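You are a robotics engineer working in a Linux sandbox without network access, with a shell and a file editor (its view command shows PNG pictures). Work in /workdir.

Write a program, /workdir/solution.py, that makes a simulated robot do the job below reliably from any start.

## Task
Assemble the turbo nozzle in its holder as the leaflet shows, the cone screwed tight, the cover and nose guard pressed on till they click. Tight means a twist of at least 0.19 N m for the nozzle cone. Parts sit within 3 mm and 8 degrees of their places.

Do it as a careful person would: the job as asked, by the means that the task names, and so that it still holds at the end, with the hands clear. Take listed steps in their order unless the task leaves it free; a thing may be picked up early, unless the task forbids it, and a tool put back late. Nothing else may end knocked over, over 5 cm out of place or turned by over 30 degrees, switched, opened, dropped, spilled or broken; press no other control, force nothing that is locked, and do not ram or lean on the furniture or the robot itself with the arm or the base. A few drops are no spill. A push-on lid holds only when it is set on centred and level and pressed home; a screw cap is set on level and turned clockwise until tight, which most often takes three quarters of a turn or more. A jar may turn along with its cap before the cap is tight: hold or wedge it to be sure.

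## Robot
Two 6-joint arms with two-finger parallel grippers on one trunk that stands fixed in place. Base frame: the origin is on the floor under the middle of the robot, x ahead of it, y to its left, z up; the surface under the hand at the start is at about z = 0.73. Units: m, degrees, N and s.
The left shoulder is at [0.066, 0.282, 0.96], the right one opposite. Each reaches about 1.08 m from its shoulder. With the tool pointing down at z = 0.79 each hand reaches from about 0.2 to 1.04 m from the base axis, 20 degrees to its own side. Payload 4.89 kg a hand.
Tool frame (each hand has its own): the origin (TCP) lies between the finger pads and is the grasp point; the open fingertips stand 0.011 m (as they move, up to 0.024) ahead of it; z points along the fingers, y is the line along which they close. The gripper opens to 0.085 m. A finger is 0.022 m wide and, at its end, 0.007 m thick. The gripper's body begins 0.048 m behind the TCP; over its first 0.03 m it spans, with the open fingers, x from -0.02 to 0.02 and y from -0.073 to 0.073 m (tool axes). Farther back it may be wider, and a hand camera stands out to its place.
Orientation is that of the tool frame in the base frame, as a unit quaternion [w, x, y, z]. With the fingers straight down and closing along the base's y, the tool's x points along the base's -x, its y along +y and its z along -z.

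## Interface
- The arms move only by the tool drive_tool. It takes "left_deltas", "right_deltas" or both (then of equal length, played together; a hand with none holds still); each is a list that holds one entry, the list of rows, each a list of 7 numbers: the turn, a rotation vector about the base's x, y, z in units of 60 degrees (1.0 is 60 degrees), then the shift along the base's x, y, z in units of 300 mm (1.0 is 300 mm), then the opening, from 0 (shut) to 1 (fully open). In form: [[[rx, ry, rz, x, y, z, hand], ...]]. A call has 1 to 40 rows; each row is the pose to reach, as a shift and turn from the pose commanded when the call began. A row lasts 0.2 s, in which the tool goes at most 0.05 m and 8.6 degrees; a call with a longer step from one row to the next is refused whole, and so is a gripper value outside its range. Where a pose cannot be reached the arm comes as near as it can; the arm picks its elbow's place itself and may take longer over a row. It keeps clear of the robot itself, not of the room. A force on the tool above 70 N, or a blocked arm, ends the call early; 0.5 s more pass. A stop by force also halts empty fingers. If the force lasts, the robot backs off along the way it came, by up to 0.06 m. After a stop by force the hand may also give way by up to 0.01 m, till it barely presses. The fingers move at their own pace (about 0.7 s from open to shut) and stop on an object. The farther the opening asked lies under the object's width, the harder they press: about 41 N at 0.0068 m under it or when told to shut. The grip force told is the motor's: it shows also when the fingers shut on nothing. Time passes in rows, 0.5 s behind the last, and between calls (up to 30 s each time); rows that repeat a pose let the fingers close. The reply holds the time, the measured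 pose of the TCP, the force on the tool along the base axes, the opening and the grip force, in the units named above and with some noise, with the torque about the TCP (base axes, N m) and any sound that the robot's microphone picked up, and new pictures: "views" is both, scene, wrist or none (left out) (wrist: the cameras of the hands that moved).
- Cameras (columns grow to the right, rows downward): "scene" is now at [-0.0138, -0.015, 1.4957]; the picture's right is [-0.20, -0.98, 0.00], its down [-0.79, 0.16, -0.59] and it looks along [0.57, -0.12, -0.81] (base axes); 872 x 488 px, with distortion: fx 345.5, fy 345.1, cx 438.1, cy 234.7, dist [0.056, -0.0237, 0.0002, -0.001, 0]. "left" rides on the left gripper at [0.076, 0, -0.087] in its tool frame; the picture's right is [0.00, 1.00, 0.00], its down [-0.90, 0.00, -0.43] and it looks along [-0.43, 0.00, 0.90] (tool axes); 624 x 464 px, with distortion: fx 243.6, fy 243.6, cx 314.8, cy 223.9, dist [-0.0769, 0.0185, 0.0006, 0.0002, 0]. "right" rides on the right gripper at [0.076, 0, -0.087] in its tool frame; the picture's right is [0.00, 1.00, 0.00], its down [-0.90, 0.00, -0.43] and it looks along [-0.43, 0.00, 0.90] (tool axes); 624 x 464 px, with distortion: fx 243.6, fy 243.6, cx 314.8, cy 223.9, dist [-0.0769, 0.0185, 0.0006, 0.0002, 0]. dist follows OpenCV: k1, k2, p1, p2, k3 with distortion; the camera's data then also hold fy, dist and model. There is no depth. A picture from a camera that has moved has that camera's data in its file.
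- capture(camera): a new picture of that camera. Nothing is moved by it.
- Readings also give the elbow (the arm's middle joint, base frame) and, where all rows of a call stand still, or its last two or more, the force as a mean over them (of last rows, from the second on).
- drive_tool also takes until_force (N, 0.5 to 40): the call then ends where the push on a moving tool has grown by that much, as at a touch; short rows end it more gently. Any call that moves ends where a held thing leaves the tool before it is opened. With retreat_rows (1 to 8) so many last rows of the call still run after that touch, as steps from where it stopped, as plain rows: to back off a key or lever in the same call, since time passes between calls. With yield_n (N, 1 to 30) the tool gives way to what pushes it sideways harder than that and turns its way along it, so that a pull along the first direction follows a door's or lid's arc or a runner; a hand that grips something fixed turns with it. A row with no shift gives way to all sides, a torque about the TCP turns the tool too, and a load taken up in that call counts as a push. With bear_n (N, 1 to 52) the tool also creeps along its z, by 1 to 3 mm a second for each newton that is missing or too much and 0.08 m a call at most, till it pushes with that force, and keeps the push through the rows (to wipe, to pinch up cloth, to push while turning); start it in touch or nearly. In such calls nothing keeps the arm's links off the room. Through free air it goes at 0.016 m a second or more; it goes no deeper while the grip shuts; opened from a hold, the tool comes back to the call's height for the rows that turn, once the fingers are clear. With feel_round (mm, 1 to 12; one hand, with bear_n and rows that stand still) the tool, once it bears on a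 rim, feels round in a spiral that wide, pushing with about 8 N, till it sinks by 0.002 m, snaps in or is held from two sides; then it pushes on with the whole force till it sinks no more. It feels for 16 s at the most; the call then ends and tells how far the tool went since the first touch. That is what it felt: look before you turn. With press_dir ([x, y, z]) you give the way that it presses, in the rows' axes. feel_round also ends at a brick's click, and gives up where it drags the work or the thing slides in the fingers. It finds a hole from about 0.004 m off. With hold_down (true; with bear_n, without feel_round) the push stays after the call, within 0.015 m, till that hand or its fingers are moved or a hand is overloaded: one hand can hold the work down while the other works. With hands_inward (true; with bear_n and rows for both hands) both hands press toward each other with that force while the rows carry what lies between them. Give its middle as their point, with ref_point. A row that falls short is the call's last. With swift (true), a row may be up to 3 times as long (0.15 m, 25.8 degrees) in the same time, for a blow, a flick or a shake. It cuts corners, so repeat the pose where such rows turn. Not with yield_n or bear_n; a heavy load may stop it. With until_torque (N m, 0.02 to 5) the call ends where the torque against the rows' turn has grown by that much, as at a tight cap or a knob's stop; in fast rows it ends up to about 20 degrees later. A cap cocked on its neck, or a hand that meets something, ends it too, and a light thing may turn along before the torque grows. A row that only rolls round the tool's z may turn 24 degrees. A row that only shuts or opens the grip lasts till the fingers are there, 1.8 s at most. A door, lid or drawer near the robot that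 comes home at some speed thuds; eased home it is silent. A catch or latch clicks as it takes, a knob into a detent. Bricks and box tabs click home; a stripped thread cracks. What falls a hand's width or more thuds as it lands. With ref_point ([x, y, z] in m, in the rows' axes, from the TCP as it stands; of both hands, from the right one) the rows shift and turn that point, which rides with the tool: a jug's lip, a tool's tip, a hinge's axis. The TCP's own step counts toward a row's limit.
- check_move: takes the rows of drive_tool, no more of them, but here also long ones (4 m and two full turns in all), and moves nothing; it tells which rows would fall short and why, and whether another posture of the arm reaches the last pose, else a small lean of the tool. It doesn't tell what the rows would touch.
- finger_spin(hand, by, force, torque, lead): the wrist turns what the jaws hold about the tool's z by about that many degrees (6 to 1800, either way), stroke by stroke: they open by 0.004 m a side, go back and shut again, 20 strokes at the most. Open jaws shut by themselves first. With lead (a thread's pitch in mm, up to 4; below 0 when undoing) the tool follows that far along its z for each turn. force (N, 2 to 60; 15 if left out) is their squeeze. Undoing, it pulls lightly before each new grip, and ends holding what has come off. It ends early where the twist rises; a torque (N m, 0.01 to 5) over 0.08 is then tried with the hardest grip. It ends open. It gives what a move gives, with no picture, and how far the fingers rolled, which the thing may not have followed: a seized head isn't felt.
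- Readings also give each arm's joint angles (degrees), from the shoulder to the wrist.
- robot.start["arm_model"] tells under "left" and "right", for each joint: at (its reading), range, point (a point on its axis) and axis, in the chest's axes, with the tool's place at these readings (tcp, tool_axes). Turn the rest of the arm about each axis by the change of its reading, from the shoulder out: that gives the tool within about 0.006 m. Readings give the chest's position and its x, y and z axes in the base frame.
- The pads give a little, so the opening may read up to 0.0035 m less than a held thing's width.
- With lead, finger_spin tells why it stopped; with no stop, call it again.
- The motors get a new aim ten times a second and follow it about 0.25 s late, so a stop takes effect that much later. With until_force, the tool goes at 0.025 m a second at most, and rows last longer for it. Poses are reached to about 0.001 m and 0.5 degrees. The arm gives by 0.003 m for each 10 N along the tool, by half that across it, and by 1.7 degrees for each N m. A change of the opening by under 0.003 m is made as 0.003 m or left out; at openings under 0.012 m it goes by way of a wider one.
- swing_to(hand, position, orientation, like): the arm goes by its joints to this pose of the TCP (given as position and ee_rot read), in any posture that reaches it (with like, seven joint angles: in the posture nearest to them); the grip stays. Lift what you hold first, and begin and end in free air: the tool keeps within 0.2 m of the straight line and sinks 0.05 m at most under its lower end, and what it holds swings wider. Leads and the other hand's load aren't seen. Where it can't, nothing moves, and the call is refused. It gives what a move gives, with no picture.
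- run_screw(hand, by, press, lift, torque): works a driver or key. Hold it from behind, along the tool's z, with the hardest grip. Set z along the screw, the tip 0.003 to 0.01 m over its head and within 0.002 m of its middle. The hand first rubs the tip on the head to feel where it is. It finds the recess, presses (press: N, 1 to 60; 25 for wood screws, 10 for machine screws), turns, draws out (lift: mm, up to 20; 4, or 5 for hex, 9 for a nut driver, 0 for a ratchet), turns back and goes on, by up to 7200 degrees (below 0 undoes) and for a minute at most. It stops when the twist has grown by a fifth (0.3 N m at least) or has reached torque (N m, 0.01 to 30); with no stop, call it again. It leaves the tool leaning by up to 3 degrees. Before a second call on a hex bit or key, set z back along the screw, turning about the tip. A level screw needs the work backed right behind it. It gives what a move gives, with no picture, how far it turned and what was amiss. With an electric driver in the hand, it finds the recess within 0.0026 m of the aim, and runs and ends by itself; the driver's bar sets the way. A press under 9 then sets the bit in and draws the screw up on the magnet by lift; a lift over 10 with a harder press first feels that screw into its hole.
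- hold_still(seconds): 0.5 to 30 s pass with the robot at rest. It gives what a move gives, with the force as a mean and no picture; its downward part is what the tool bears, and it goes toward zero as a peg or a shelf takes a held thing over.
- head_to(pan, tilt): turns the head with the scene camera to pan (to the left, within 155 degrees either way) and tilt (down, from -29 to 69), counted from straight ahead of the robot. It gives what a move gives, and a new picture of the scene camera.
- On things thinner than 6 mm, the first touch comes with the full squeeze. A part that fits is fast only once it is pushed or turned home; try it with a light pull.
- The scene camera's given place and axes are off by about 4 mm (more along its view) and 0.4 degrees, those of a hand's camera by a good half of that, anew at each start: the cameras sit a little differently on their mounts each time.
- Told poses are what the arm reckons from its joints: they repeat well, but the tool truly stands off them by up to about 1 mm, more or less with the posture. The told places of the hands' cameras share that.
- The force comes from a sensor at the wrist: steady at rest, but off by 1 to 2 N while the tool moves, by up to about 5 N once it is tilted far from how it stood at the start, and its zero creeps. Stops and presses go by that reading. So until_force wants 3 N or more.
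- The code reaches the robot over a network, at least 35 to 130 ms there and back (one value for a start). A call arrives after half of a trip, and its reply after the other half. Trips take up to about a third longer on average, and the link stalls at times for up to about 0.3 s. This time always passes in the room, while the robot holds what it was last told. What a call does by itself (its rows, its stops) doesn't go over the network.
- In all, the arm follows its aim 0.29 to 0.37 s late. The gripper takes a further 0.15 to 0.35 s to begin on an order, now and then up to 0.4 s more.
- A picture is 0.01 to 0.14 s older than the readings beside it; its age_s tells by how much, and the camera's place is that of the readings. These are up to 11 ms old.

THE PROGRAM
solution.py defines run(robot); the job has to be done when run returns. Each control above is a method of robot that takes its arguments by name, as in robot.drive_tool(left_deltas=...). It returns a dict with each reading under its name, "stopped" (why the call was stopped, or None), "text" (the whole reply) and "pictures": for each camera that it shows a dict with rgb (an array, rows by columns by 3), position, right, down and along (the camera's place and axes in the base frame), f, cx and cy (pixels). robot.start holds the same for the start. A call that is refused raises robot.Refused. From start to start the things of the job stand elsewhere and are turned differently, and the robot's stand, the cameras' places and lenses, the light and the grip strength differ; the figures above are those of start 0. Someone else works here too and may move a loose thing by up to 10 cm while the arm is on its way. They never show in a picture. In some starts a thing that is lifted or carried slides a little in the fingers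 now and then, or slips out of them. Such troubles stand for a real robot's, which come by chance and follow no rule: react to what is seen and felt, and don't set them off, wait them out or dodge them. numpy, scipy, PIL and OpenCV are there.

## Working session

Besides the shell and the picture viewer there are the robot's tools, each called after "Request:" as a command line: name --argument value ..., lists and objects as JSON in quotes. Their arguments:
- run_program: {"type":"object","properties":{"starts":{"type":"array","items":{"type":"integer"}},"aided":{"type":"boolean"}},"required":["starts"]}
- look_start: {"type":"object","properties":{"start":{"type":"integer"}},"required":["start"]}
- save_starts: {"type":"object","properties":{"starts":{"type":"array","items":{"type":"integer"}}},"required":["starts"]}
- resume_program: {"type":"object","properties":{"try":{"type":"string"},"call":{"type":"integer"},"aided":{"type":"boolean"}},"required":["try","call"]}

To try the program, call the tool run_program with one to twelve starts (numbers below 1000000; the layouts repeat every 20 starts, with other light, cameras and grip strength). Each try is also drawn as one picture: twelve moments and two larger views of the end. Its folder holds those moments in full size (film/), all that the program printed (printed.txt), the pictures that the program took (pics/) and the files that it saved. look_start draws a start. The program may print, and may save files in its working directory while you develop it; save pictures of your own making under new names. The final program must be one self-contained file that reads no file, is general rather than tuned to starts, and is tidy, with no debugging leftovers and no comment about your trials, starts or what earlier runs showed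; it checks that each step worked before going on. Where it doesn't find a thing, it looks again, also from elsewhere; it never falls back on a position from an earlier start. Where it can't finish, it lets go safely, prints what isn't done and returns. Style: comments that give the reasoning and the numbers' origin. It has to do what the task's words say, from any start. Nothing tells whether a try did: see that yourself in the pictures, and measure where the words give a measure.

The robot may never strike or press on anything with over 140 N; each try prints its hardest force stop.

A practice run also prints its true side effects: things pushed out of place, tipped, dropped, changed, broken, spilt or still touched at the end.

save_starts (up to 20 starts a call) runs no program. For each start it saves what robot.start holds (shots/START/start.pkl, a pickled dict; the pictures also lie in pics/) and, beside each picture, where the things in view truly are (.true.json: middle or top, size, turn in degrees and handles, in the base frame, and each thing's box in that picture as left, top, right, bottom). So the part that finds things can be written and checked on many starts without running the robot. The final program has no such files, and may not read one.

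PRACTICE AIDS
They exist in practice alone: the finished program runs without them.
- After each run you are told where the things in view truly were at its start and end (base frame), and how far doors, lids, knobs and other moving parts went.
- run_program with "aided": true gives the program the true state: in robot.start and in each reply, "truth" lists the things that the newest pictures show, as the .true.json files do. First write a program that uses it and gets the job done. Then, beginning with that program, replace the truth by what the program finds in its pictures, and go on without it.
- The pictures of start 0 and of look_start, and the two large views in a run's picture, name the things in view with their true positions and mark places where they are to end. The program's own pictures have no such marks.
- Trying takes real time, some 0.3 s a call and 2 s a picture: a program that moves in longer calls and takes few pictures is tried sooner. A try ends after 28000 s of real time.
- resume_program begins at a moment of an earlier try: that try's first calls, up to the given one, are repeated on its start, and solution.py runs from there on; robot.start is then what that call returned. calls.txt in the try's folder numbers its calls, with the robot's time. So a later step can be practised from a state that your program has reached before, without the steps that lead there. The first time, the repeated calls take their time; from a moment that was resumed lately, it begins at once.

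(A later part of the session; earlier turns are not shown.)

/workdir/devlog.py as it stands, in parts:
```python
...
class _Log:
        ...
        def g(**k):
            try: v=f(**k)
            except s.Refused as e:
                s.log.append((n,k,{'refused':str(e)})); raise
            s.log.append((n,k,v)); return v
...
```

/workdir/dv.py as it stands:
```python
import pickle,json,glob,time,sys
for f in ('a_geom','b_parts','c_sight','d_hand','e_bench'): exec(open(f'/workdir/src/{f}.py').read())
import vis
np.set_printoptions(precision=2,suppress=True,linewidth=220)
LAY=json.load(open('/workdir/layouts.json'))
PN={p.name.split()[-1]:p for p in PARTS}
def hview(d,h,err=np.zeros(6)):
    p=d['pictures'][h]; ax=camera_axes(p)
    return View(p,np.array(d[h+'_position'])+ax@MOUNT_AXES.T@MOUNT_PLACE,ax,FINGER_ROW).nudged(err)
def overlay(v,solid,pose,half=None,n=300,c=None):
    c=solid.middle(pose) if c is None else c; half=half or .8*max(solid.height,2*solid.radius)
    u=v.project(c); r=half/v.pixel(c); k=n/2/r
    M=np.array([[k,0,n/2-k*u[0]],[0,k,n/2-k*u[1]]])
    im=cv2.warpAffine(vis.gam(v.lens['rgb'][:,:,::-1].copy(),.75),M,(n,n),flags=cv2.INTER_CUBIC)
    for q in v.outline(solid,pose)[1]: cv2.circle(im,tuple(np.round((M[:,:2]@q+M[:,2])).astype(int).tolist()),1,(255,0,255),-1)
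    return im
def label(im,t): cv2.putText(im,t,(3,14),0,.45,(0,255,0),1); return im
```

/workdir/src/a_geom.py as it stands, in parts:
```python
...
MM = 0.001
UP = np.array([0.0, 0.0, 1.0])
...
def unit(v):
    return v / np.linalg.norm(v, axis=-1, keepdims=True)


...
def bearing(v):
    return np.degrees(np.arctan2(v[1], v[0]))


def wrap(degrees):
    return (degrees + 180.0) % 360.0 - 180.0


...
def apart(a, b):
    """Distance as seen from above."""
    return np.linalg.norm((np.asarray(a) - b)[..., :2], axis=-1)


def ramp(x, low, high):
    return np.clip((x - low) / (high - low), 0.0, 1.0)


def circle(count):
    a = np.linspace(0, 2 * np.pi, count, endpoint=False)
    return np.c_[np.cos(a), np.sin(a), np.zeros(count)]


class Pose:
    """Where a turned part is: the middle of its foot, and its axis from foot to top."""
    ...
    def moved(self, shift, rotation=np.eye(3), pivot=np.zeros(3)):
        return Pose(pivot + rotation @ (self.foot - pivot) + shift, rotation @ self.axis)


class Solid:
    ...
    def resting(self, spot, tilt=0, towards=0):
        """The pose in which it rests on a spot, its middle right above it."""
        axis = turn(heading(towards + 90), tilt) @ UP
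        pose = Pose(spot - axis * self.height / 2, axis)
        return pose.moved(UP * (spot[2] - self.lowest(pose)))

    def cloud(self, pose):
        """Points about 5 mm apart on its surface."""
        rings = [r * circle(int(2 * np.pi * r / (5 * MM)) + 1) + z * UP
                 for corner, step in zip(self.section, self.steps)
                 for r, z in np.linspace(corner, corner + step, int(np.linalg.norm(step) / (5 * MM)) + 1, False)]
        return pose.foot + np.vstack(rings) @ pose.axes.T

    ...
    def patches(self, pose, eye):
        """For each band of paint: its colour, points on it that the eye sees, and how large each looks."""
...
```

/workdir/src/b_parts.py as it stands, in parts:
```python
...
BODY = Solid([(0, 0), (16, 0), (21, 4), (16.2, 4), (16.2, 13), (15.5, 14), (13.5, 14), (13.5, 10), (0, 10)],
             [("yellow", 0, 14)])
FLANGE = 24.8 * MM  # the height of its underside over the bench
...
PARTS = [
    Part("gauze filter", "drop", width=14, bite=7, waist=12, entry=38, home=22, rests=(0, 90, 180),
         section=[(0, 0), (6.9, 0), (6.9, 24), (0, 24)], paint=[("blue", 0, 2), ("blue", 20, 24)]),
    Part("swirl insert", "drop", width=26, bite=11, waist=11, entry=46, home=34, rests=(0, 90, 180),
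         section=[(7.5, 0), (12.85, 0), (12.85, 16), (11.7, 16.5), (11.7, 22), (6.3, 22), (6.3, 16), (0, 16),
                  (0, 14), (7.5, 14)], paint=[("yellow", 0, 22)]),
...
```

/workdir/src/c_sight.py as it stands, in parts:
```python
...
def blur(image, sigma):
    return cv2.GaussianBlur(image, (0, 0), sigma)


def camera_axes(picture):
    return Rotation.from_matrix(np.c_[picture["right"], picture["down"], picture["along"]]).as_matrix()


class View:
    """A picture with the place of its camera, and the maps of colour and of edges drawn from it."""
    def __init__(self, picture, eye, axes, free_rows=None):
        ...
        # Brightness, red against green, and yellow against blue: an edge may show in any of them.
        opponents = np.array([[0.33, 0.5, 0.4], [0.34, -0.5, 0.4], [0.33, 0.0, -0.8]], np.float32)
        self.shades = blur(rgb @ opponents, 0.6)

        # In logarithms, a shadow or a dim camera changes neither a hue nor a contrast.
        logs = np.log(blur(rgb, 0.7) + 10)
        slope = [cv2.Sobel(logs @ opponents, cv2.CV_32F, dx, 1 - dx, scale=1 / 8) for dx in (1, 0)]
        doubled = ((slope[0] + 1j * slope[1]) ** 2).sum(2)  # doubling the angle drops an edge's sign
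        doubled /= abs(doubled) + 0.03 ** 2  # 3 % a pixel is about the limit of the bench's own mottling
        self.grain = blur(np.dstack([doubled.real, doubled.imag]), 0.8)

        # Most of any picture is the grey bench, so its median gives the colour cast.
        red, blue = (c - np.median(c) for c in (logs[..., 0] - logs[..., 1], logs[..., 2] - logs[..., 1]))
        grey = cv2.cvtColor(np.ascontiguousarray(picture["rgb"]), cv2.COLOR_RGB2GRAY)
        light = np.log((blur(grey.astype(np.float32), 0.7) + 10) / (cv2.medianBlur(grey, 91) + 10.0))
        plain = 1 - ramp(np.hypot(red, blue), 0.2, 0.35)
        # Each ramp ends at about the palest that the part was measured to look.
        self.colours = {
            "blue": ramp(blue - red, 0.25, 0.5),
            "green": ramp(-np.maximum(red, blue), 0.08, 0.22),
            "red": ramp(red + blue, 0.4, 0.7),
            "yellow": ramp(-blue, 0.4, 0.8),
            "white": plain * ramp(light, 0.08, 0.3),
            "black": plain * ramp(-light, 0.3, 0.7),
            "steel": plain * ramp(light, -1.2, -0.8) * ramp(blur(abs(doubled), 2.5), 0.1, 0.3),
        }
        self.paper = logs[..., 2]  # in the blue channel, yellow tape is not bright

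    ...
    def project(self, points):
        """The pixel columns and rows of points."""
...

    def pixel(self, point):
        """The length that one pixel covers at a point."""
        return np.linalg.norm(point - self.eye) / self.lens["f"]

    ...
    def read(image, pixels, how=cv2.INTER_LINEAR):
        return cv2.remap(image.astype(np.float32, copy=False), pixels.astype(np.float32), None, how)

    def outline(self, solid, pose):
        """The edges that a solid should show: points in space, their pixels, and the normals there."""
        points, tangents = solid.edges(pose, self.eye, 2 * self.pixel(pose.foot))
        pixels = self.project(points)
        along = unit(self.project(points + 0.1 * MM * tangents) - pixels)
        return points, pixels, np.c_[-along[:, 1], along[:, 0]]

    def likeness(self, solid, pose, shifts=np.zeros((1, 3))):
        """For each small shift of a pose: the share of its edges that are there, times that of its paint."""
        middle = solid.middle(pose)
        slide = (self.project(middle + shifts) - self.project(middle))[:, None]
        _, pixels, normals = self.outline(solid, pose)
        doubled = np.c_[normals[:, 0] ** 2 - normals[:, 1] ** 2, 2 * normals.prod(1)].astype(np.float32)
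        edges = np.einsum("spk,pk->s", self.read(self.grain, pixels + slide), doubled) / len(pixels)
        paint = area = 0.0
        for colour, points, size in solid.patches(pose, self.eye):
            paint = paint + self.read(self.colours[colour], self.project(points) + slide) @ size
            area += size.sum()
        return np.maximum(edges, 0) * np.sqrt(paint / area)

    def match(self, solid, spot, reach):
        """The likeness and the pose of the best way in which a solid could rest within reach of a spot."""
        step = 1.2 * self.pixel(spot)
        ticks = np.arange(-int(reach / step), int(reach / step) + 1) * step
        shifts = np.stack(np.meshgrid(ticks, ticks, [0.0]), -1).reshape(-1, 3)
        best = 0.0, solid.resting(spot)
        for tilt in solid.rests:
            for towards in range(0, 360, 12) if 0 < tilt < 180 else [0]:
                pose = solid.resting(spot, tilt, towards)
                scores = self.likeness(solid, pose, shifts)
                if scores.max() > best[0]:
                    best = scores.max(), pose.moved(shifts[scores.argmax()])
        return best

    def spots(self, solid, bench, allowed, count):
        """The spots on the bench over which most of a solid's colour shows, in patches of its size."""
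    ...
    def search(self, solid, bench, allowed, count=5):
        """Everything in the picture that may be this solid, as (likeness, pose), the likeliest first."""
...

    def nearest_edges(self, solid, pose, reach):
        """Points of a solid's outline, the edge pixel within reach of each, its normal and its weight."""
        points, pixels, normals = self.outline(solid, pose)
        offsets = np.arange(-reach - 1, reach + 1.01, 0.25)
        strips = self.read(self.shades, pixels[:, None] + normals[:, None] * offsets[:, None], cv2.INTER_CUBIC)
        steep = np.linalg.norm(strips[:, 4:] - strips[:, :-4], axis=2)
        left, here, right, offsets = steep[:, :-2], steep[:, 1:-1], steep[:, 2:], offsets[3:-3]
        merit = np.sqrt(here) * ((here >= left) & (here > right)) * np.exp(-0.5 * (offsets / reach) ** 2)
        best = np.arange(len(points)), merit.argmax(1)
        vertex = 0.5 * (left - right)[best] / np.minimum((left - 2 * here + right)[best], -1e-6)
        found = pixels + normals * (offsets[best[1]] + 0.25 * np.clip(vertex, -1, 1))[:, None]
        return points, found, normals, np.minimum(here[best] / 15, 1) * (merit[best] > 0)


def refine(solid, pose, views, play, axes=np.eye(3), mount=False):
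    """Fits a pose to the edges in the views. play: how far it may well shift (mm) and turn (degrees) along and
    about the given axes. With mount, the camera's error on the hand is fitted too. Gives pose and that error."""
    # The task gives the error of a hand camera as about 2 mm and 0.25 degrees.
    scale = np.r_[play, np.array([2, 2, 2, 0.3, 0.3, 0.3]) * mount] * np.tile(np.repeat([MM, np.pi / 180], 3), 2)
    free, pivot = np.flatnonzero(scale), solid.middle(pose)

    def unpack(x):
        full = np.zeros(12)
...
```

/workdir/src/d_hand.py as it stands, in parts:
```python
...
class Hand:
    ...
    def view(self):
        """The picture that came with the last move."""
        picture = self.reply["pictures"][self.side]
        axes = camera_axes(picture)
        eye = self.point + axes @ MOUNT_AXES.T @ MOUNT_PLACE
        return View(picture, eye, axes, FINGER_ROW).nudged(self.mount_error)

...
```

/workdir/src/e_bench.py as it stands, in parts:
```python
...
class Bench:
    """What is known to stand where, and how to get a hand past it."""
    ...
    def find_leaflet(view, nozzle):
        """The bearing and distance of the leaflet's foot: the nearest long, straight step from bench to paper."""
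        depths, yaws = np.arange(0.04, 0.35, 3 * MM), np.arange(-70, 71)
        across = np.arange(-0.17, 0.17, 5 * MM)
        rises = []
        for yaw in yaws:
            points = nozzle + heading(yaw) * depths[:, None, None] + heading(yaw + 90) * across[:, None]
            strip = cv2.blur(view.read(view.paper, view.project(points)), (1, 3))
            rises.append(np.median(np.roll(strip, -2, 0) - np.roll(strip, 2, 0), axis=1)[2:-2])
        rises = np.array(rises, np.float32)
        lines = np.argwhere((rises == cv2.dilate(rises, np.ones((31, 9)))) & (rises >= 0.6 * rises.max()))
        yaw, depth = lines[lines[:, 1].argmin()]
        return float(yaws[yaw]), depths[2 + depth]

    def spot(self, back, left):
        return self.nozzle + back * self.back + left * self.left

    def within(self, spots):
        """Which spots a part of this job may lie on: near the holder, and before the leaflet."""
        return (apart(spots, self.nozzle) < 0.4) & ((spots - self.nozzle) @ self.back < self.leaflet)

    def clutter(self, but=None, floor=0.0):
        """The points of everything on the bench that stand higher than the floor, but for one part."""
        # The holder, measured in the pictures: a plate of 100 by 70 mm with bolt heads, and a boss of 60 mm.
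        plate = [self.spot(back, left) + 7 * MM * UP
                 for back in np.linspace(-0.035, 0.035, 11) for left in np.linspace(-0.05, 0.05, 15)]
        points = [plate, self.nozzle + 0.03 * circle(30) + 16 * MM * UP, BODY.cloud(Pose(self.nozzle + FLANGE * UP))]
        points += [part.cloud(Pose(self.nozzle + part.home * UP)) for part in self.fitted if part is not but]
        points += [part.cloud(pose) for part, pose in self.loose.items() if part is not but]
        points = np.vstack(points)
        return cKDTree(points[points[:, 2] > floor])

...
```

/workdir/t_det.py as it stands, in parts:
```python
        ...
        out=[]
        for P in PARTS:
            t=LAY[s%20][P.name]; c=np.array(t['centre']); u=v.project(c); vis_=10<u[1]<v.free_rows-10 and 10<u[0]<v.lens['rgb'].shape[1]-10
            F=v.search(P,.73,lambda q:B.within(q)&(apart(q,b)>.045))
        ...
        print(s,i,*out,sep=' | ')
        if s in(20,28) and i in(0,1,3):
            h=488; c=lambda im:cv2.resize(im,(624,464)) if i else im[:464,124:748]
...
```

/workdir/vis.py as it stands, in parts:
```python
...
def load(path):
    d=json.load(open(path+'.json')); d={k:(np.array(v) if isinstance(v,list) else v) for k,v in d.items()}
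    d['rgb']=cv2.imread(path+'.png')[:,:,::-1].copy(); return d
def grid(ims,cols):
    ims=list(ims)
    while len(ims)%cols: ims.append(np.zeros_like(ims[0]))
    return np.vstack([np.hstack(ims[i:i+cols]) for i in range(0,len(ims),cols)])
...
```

View /workdir/v/a.png

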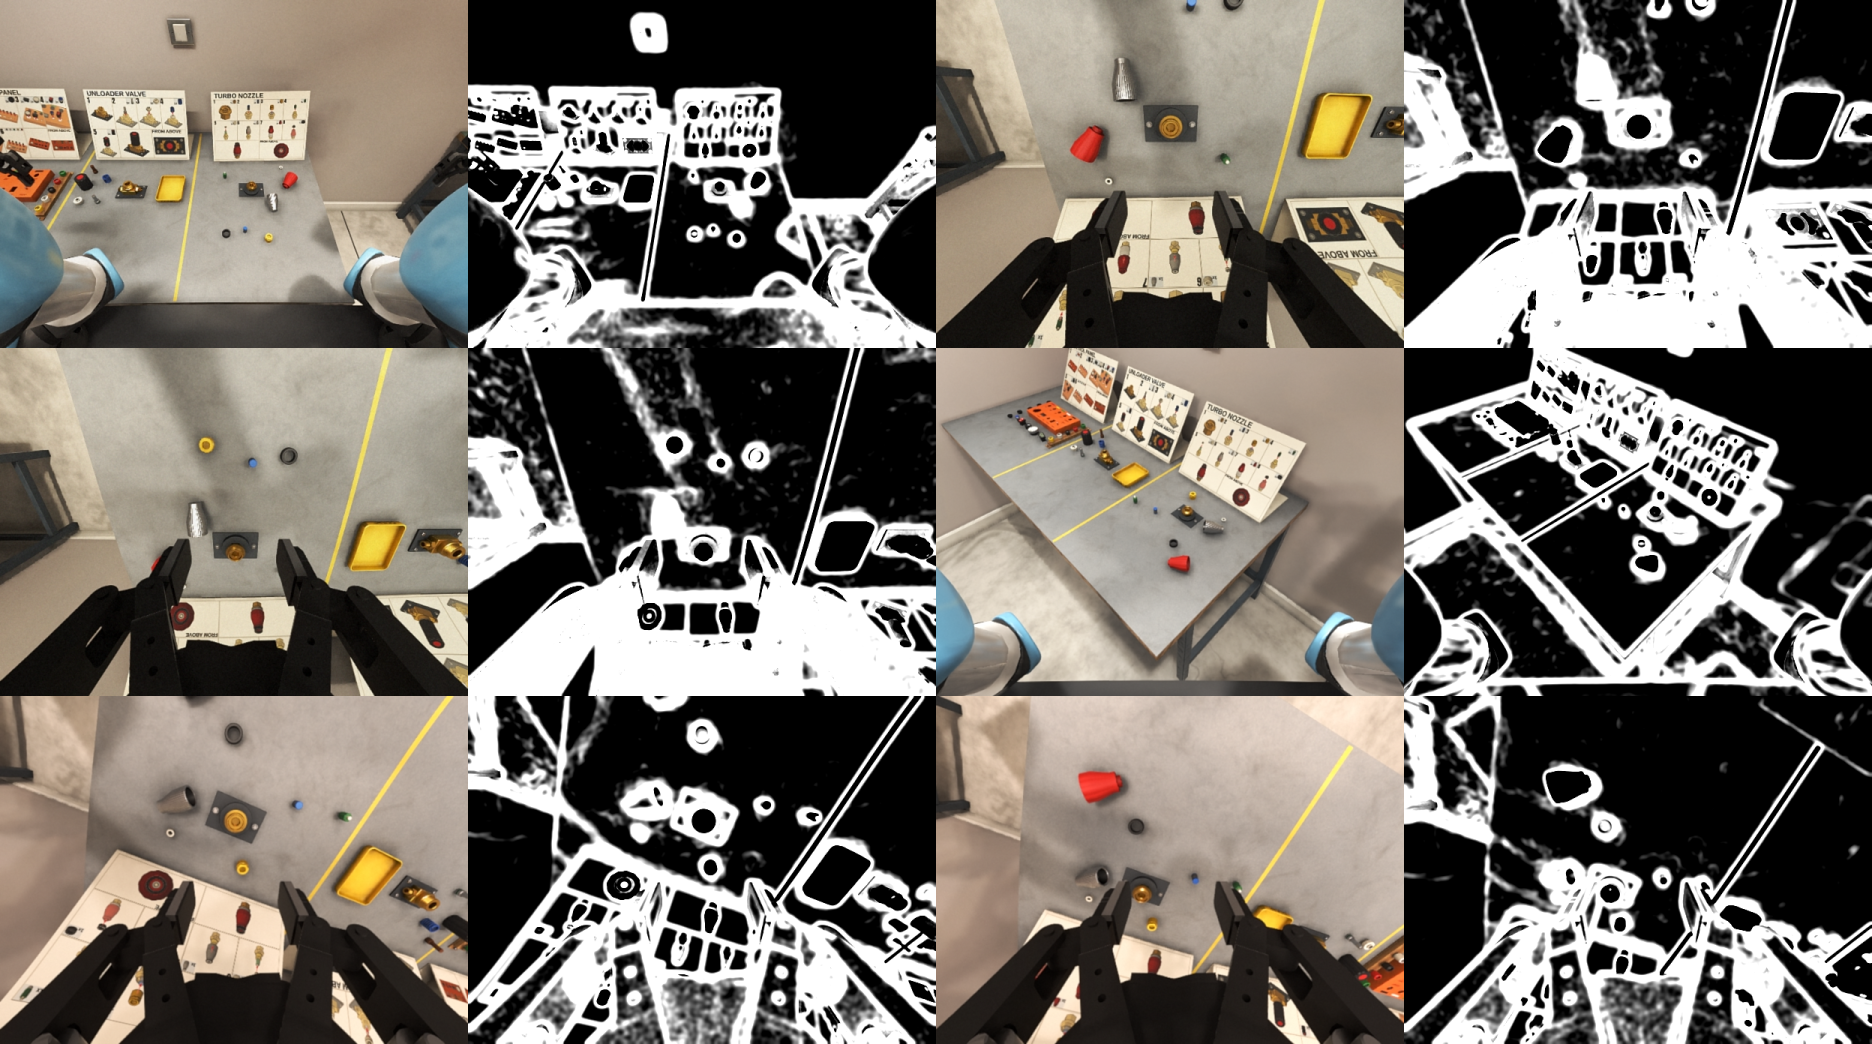

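```bash
cd /workdir; python - <<'E'
s=open('/workdir/src/c_sight.py').read()
a=s.index("    def likeness"); b=s.index("    def match")
s=s[:a]+'''    def likeness(self, solid, pose, shifts=np.zeros((1, 3))):
        """From 0 to 1, for each small shift of a pose: how much the picture looks like the solid there."""
        middle = solid.middle(pose)
        slide = (self.project(middle + shifts) - self.project(middle))[:, None]
        _, pixels, normals = self.outline(solid, pose)
        doubled = np.c_[normals[:, 0] ** 2 - normals[:, 1] ** 2, 2 * normals.prod(1)].astype(np.float32)
        aligned = np.einsum("spk,pk->sp", self.read(self.grain, pixels + slide), doubled)
        # The outline must be there on all four sides; a line or a corner of something else is on one or two.
        sides = np.maximum(unit(pixels - pixels.mean(0) + 1e-6) @ circle(4)[:, :2].T, 0) ** 2
        edges = np.maximum(aligned @ (sides / sides.sum(0)), 0).prod(1) ** 0.25
        paint = area = 0.0
        for colour, points, size in solid.patches(pose, self.eye):
            paint = paint + self.read(self.colours[colour], self.project(points) + slide) @ size
            area += size.sum()
        # And its colour must end at the outline.
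        outward = circle(16)[:, :2]
        around = pixels[(pixels @ outward.T).argmax(0)] + 5 * outward
        spill = self.read(self.colours[solid.paint[0][0]], around + slide).mean(1)
        return edges * np.sqrt(paint / area) * (1 - 0.7 * spill)

    def blank(self, points):
        """Takes what is already known out of the colour maps, so that it passes for nothing else."""
        hull = cv2.convexHull(self.project(points).astype(np.int32))
        for image in self.colours.values():
            cv2.fillPoly(image, [hull], 0)
            cv2.polylines(image, [hull], True, 0, 5)

'''+s[b:]
s=s.replace('''plain * ramp(light, -1.2, -0.8) * ramp(blur(abs(doubled), 2.5), 0.1, 0.3),''','''plain * ramp(blur(abs(doubled), 1.5), 0.2, 0.45),''')
s=s.replace('''ramp(-light, 0.3, 0.7)''','''ramp(-light, 0.4, 0.9)''')
s=s.replace("count=5","count=8")
open('/workdir/src/c_sight.py','w').write(s)
s=open('/workdir/t_det.py').read()
s=s.replace("        for P in PARTS:\n","        if i==0: continue\n        v.blank(BODY.cloud(Pose(b+UP*FLANGE)))\n        for P in [PN[n] for n in('cover','insert','filter','rotor','cone','guard','seat')]:\n")
s=s.replace("            good=","            if F and F[0][0]>.3: v.blank(P.cloud(F[0][1]))\n            good=").replace("if s in(20,28) and i in(0,1,3)","if s in(32,28) and i in(1,2,4)")
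open('/workdir/t_det.py','w').write(s)
E
time python t_det.py | cut -d'|' -f1,2,4,7,8,9
```

```text
29 | 1 | insert 0.77!/0.02 | cone   -  /0.22 | guard 0.69 /0.31 | seat 0.46 /0.30
29 | 2 | insert 0.83!/0.00 | cone 0.35 /0.27 | guard 0.66 /0.14 | seat 0.40 /0.17
20 | 1 | insert   -  /0.25 | cone 0.31 /0.25 | guard 0.13!/0.58 | seat 0.45 /0.24
20 | 2 | insert   -  /0.22 | cone 0.29 /0.28 | guard   -  /0.57 | seat 0.42 /0.29
20 | 3 | insert 0.86 /0.19 | cone 0.32 /0.20 | guard 0.63 /0.39 | seat   -  /0.04
20 | 4 | insert 0.79!/0.01 | cone   -  /0.17 | guard 0.62 /0.11 | seat   -  /0.09
20 | 5 | insert 0.58!/0.00 | cone 0.23 /0.24 | guard   -  /0.34 | seat 0.44 /0.48
25 | 1 | insert 0.61!/0.25 | cone 0.25!/0.28 | guard 0.62 /0.67 | seat 0.44 /0.34
25 | 2 | insert 0.64!/0.24 | cone 0.29 /0.21 | guard 0.60 /0.72 | seat 0.46 /0.33
25 | 3 | insert   -  /0.17 | cone   -  /0.23 | guard 0.68 /0.44 | seat   -  /0.07
25 | 4 | insert 0.69!/0.08 | cone 0.18 /0.18 | guard 0.49 /0.31 | seat 0.51 /0.21
25 | 5 | insert   -  /0.00 | cone 0.26 /0.27 | guard 0.61 /0.17 | seat   -  /0.26
28 | 1 | insert 0.81!/0.19 | cone 0.37 /0.33 | guard 0.60 /0.13 | seat 0.50 /0.44
28 | 2 | insert 0.81!/0.22 | cone 0.39 /0.24 | guard 0.34 /0.08 | seat 0.62 /0.40
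28 | 3 | insert   -  /0.01 | cone 0.17!/0.31 | guard MISS /0.36 | seat   -  /0.39
28 | 4 | insert 0.83!/0.00 | cone 0.32 /0.43 | guard MISS /0.36 | seat 0.53 /0.07
32 | 1 | insert 0.80!/0.24 | cone 0.26 /0.25 | guard 0.66 /0.68 | seat 0.64 /0.31
32 | 2 | insert MISS /0.81 | cone 0.25 /0.26 | guard 0.65 /0.69 | seat   -  /0.33
32 | 3 | insert   -  /0.18 | cone   -  /0.22 | guard   -  /0.33 | seat 0.63 /0.03
32 | 4 | insert MISS /0.04 | cone 0.26 /0.13 | guard   -  /0.18 | seat 0.58 /0.23
32 | 5 | insert MISS /0.84 | cone 0.09!/0.24 | guard 0.68 /0.13 | seat 0.51 /0.21
37 | 1 | insert 0.81 /0.23 | cone 0.28 /0.19 | guard 0.45 /0.69 | seat 0.48 /0.24
37 | 2 | insert 0.70 /0.26 | cone 0.25 /0.15 | guard   -  /0.61 | seat 0.50 /0.30
37 | 3 | insert 0.81!/0.16 | cone   -  /0.27 | guard 0.63 /0.39 | seat 0.39 /0.07
37 | 4 | insert 0.87 /0.01 | cone 0.21 /0.25 | guard 0.63 /0.15 | seat   -  /0.13
37 | 5 | insert 0.72 /0.00 | cone 0.21 /0.25 | guard 0.03!/0.39 | seat 0.54 /0.05
real	1m55.134s
user	1m56.683s
sys	0m1.629s
```

```bash
cd /workdir; cat > t_det2.py <<'E'
from dv import *
cal=pickle.load(open('cal.pkl','rb')); ims=[]
for s,i in((20,1),(20,5),(25,1),(25,5),(28,3),(28,4),(32,1),(37,4)):
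    f=glob.glob(f'runs/02[01]_start{s}')[0]; L=pickle.load(open(f+'/log.pkl','rb')); b=cal[s,'right'][0]
    p=[d for n,k,d in L if n=='head_to'][0]['pictures']['scene']; sv=View(p,p['position'],camera_axes(p)); B=Bench(sv,b); B.leaflet-=.008
    v=([sv]+[hview(d,'right',cal[s,'right'][1]) for n,k,d in L[1:] if 'right' in d.get('pictures',{}) and d['right_position'][2]>.995])[i]
    v.blank(BODY.cloud(Pose(b+UP*FLANGE)))
    for P in [PN[n] for n in('cone','guard','seat')]:
        c=np.array(LAY[s%20][P.name]['centre']); F=v.search(P,.73,lambda q:B.within(q)&(apart(q,b)>.045))
        good=[x for x in F if apart(P.middle(x[1]),c)<.025]; bad=[x for x in F if apart(P.middle(x[1]),c)>=.025]
        for g in(good[:1] if P.name=='nozzle cone' else [])+bad[:1] : ims.append(label(overlay(v,P,g[1],.055,220),f'{s} {P.name[-5:]} {g[0]:.2f}'))
        if not good and P.name=='nozzle cone': ims.append(ims[-1]*0)
cv2.imwrite('v/a.png',vis.grid(ims,8))
E
python t_det2.py
```

```text
(no output)
```

View /workdir/v/a.png

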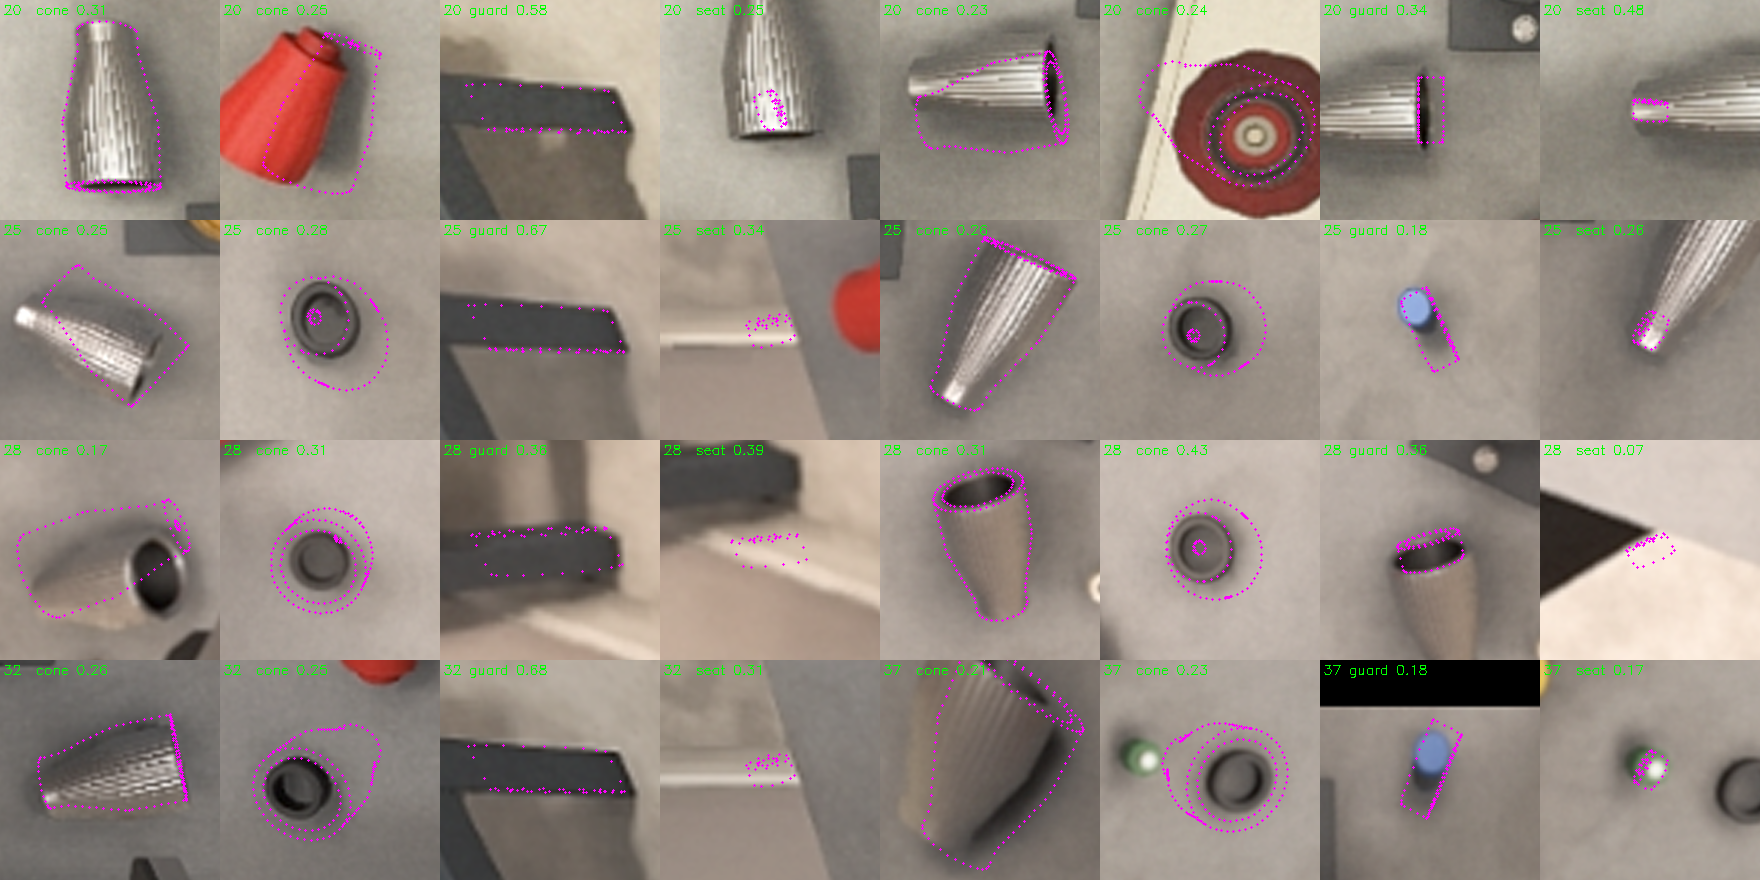

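```bash
cd /workdir; python - <<'E'
s=open('/workdir/src/c_sight.py').read()
a=s.index("    def match"); b=s.index("    def nearest_edges")
s=s[:a]+s[b:]
s=s.replace('''    def pixel(self, point):''','''    def covers(self, points):
        """Which points lie within the picture, clear of its border and of the fingers."""
        column, row = np.moveaxis(self.project(points), -1, 0)
        return (column > 8) & (column < self.grain.shape[1] - 8) & (row > 8) & (row < self.free_rows)

    def pixel(self, point):''')
s=s.replace('''def refine(''','''def match(solid, views, spot, reach):
    """The likeness, over all views, and the pose of the best way in which a solid could rest near a spot."""
    best = 0.0, solid.resting(spot)
    turns = 36 if solid.height > 0.05 else 16  # a longer thing needs finer steps for its ends to fit
    poses = [solid.resting(spot, tilt, towards) for tilt in solid.rests
             for towards in (np.arange(turns) * 360 / turns if 0 < tilt < 180 else [0])]
    # A coarse round keeps the six best; a fine one draws them anew in the perspective of where they were found.
    for step in (1.6, 0.7):
        step *= min(view.pixel(spot) for view in views)
        ticks = np.arange(-int(reach / step), int(reach / step) + 1) * step
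        shifts = np.stack(np.meshgrid(ticks, ticks, [0.0]), -1).reshape(-1, 3)
        scores = np.array([np.mean([view.likeness(solid, pose, shifts) for view in views], 0) for pose in poses])
        poses = [poses[i].moved(shifts[scores[i].argmax()]) for i in np.argsort(-scores.max(1))[:6]]
        best, reach = (scores.max(), poses[0]), 2 * step
    return best


def search(solid, views, level, plausible, count=6):
    """What the views show that may be this solid, resting at the given level: (merit, pose), the best first.
    plausible weighs places from 0 to 1."""
    cell = 3 * MM
    grid = np.stack(np.meshgrid(np.arange(0.15, 1.1, cell), np.arange(-0.65, 0.65, cell), [level]), -1)[:, :, 0]
    raised = grid + UP * min(1.4 * solid.radius, solid.height)
    covered = np.array([view.covers(raised) for view in views])
    colour = np.array([view.read(view.colours[solid.paint[0][0]], view.project(raised)) for view in views])
    colour = ((colour * covered).sum(0) / (covered.sum(0) + 0.3)).astype(np.float32)
    size = 0.6 * solid.radius / cell
    blobs = (blur(colour, size) - 0.7 * blur(colour, 2.5 * size)) * plausible(grid).astype(np.float32)
    peaks = np.argwhere((blobs == cv2.dilate(blobs, np.ones((9, 9)))) & (blobs > max(0.02, 0.15 * blobs.max())))
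    found = []
    for row, column in sorted(peaks, key=lambda peak: -blobs[tuple(peak)])[:count]:
        seeing = [view for view, covers in zip(views, covered) if covers[row, column]]
        if seeing:
            score, pose = match(solid, seeing[:3], grid[row, column], max(solid.height / 2, solid.radius) + 3 * MM)
            found.append((score * plausible(solid.middle(pose)), pose))
    return sorted(found, key=lambda each: -each[0])


def refine(''')
s=s.replace("abs(doubled) + 0.03 ** 2  # 3 %","abs(doubled) + 0.02 ** 2  # 2 %")
s=s.replace('''"steel": plain * ramp(blur(abs(doubled), 1.5), 0.2, 0.45),''','''"steel": plain * ramp(blur(abs(doubled), 1.5), 0.25, 0.55),  # it has the bench's colour, but is busy''')
s=s.replace("return edges * np.sqrt(paint / area) * (1 - 0.7 * spill)","return edges * np.sqrt(paint / area) * (1 - 0.5 * spill)")
open('/workdir/src/c_sight.py','w').write(s)
s=open('/workdir/src/e_bench.py').read()
a=s.index("    def within"); b=s.index("    def clutter")
s=s[:a]+'''    def plausible(self, spots):
        """How well a loose part of this job may lie at spots: before the leaflet, and the nearer the better."""
        distance = apart(spots, self.nozzle)
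        return ((spots - self.nozzle) @ self.back < self.leaflet) * (distance > 0.024) * (1 - ramp(distance, 0.27, 0.45))

'''+s[b:]
s=s.replace("return float(yaws[yaw]), depths[2 + depth]","return float(yaws[yaw]), depths[2 + depth] - 8 * MM  # the paper's white begins a little above its foot")
open('/workdir/src/e_bench.py','w').write(s)
E
cat > t_det.py <<'E'
from dv import *
cal=pickle.load(open('cal.pkl','rb')); ims=[]
for f in sorted(glob.glob('runs/02[01]_*')):
    s=int(f.split('start')[1]); L=pickle.load(open(f+'/log.pkl','rb')); b=cal[s,'right'][0]
    p=[d for n,k,d in L if n=='head_to'][0]['pictures']['scene']; sv=View(p,p['position'],camera_axes(p)); B=Bench(sv,b)
    V=[hview(d,'right',cal[s,'right'][1]) for n,k,d in L[1:] if 'right' in d.get('pictures',{}) and d['right_position'][2]>.995]
    out=[];o2=[]; t0=time.time()
    for v in V: v.blank(BODY.cloud(Pose(b+UP*FLANGE)))
    def ok(ps,t): return ' ' if abs(ps.tilt-t['tilt'])<5 and (t['tilt']==0 or abs(wrap(bearing(ps.axis)-t['yaw']))<12) else '!'
    for P in [PN[n] for n in('cover','insert','filter','rotor','guard','seat','cone')]:
        t=LAY[s%20][P.name]; c=np.array(t['centre'])
        F=search(P,V,b[2],B.plausible)
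        if F and F[0][0]>.25:
            for v in V: v.blank(P.cloud(F[0][1]))
        good=[(sc,ps) for sc,ps in F if apart(P.middle(ps),c)<.025]; bad=[sc for sc,ps in F if apart(P.middle(ps),c)>=.025]
        out.append('%s %s/%.2f'%(P.name.split()[-1],'%.2f'%good[0][0]+ok(good[0][1],t) if good else 'MISS ',max(bad+[0])))
    print(s,'%.0fs'%(time.time()-t0),*out,sep=' | ')
    for P in [PN[n] for n in('cover','insert','filter','rotor','guard','seat','cone')]:
        t=LAY[s%20][P.name]; c=np.array([*t['centre'][:2],b[2]])
        W=[hview(d,h,cal[s,h][1]) for n,k,d in L[1:] for h in('left','right') if h in d.get('pictures',{}) and apart(d[h+'_position'],c)<.002]
        r=[match(P,w,c+[.004,.003,0],.015) for w in([W[0]],W)]
        rests=P.rests; P.rests=[x for x in rests if abs(x-t['tilt'])>5]; alt=match(P,W,c,.015)[0]; P.rests=rests
        o2.append('%s %s alt %.2f'%(P.name.split()[-1],''.join('%.2f'%a+ok(p,t) for a,p in r),alt))
        if P.name=='nozzle cone': ims+=[overlay(w,P,r[1][1]) for w in W]
    print('   close',*o2,sep=' | ')
cv2.imwrite('v/a.png',vis.grid(ims,6))
E
python t_det.py
```

```text
29 | 3s | cover 0.85 /0.00 | insert 0.81!/0.03 | filter 0.80 /0.00 | rotor 0.44 /0.00 | guard 0.67 /0.33 | seat 0.42 /0.25 | cone 0.41 /0.26
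   close | cover 0.89 0.88  alt 0.08 | insert 0.72 0.77  alt 0.73 | filter 0.83 0.82  alt 0.78 | rotor 0.65 0.64  alt 0.15 | guard 0.57 0.61  alt 0.16 | seat 0.52 0.54  alt 0.20 | cone 0.45 0.39  alt 0.06
20 | 8s | cover 0.62 /0.00 | insert 0.75!/0.19 | filter 0.78 /0.00 | rotor 0.51 /0.00 | guard 0.65 /0.33 | seat MISS /0.20 | cone 0.34 /0.00
   close | cover 0.74 0.68  alt 0.12 | insert 0.71 0.76  alt 0.70 | filter 0.85 0.73  alt 0.71 | rotor 0.62 0.62  alt 0.19 | guard 0.59 0.65  alt 0.21 | seat 0.58 0.60  alt 0.26 | cone 0.31 0.25  alt 0.09
25 | 9s | cover 0.89 /0.00 | insert 0.69!/0.17 | filter 0.81 /0.00 | rotor 0.50 /0.00 | guard 0.64 /0.24 | seat 0.48 /0.21 | cone 0.29 /0.18
   close | cover 0.70 0.68  alt 0.16 | insert 0.68 0.75  alt 0.71 | filter 0.83 0.74  alt 0.72 | rotor 0.54 0.56  alt 0.13 | guard 0.61 0.64  alt 0.18 | seat 0.60 0.61  alt 0.25 | cone 0.47 0.40  alt 0.10
28 | 8s | cover 0.64 /0.00 | insert 0.82!/0.14 | filter 0.80 /0.00 | rotor 0.53 /0.00 | guard 0.60 /0.34 | seat 0.58 /0.23 | cone 0.36 /0.14
   close | cover 0.84 0.77  alt 0.14 | insert 0.70 0.77  alt 0.76 | filter 0.83 0.82  alt 0.80 | rotor 0.74 0.71  alt 0.15 | guard 0.59 0.63  alt 0.21 | seat 0.55 0.53  alt 0.21 | cone 0.37 0.32  alt 0.08
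32 | 8s | cover 0.72 /0.00 | insert MISS /0.56 | filter 0.79 /0.00 | rotor 0.62 /0.00 | guard 0.69 /0.19 | seat 0.64 /0.26 | cone 0.30 /0.00
   close | cover 0.89 0.89  alt 0.14 | insert 0.00 0.00  alt 0.00 | filter 0.79 0.75! alt 0.75 | rotor 0.62 0.64  alt 0.15 | guard 0.59 0.63  alt 0.16 | seat 0.50 0.47  alt 0.22 | cone 0.50 0.45  alt 0.06
37 | 8s | cover 0.87 /0.00 | insert 0.79!/0.15 | filter 0.83 /0.00 | rotor 0.46 /0.00 | guard 0.61 /0.31 | seat 0.49 /0.32 | cone 0.30 /0.19
   close | cover 0.77 0.83  alt 0.18 | insert 0.68!0.74  alt 0.72 | filter 0.74 0.71  alt 0.70 | rotor 0.56 0.58  alt 0.16 | guard 0.56 0.59  alt 0.19 | seat 0.54 0.48  alt 0.21 | cone 0.40 0.38  alt 0.07
```

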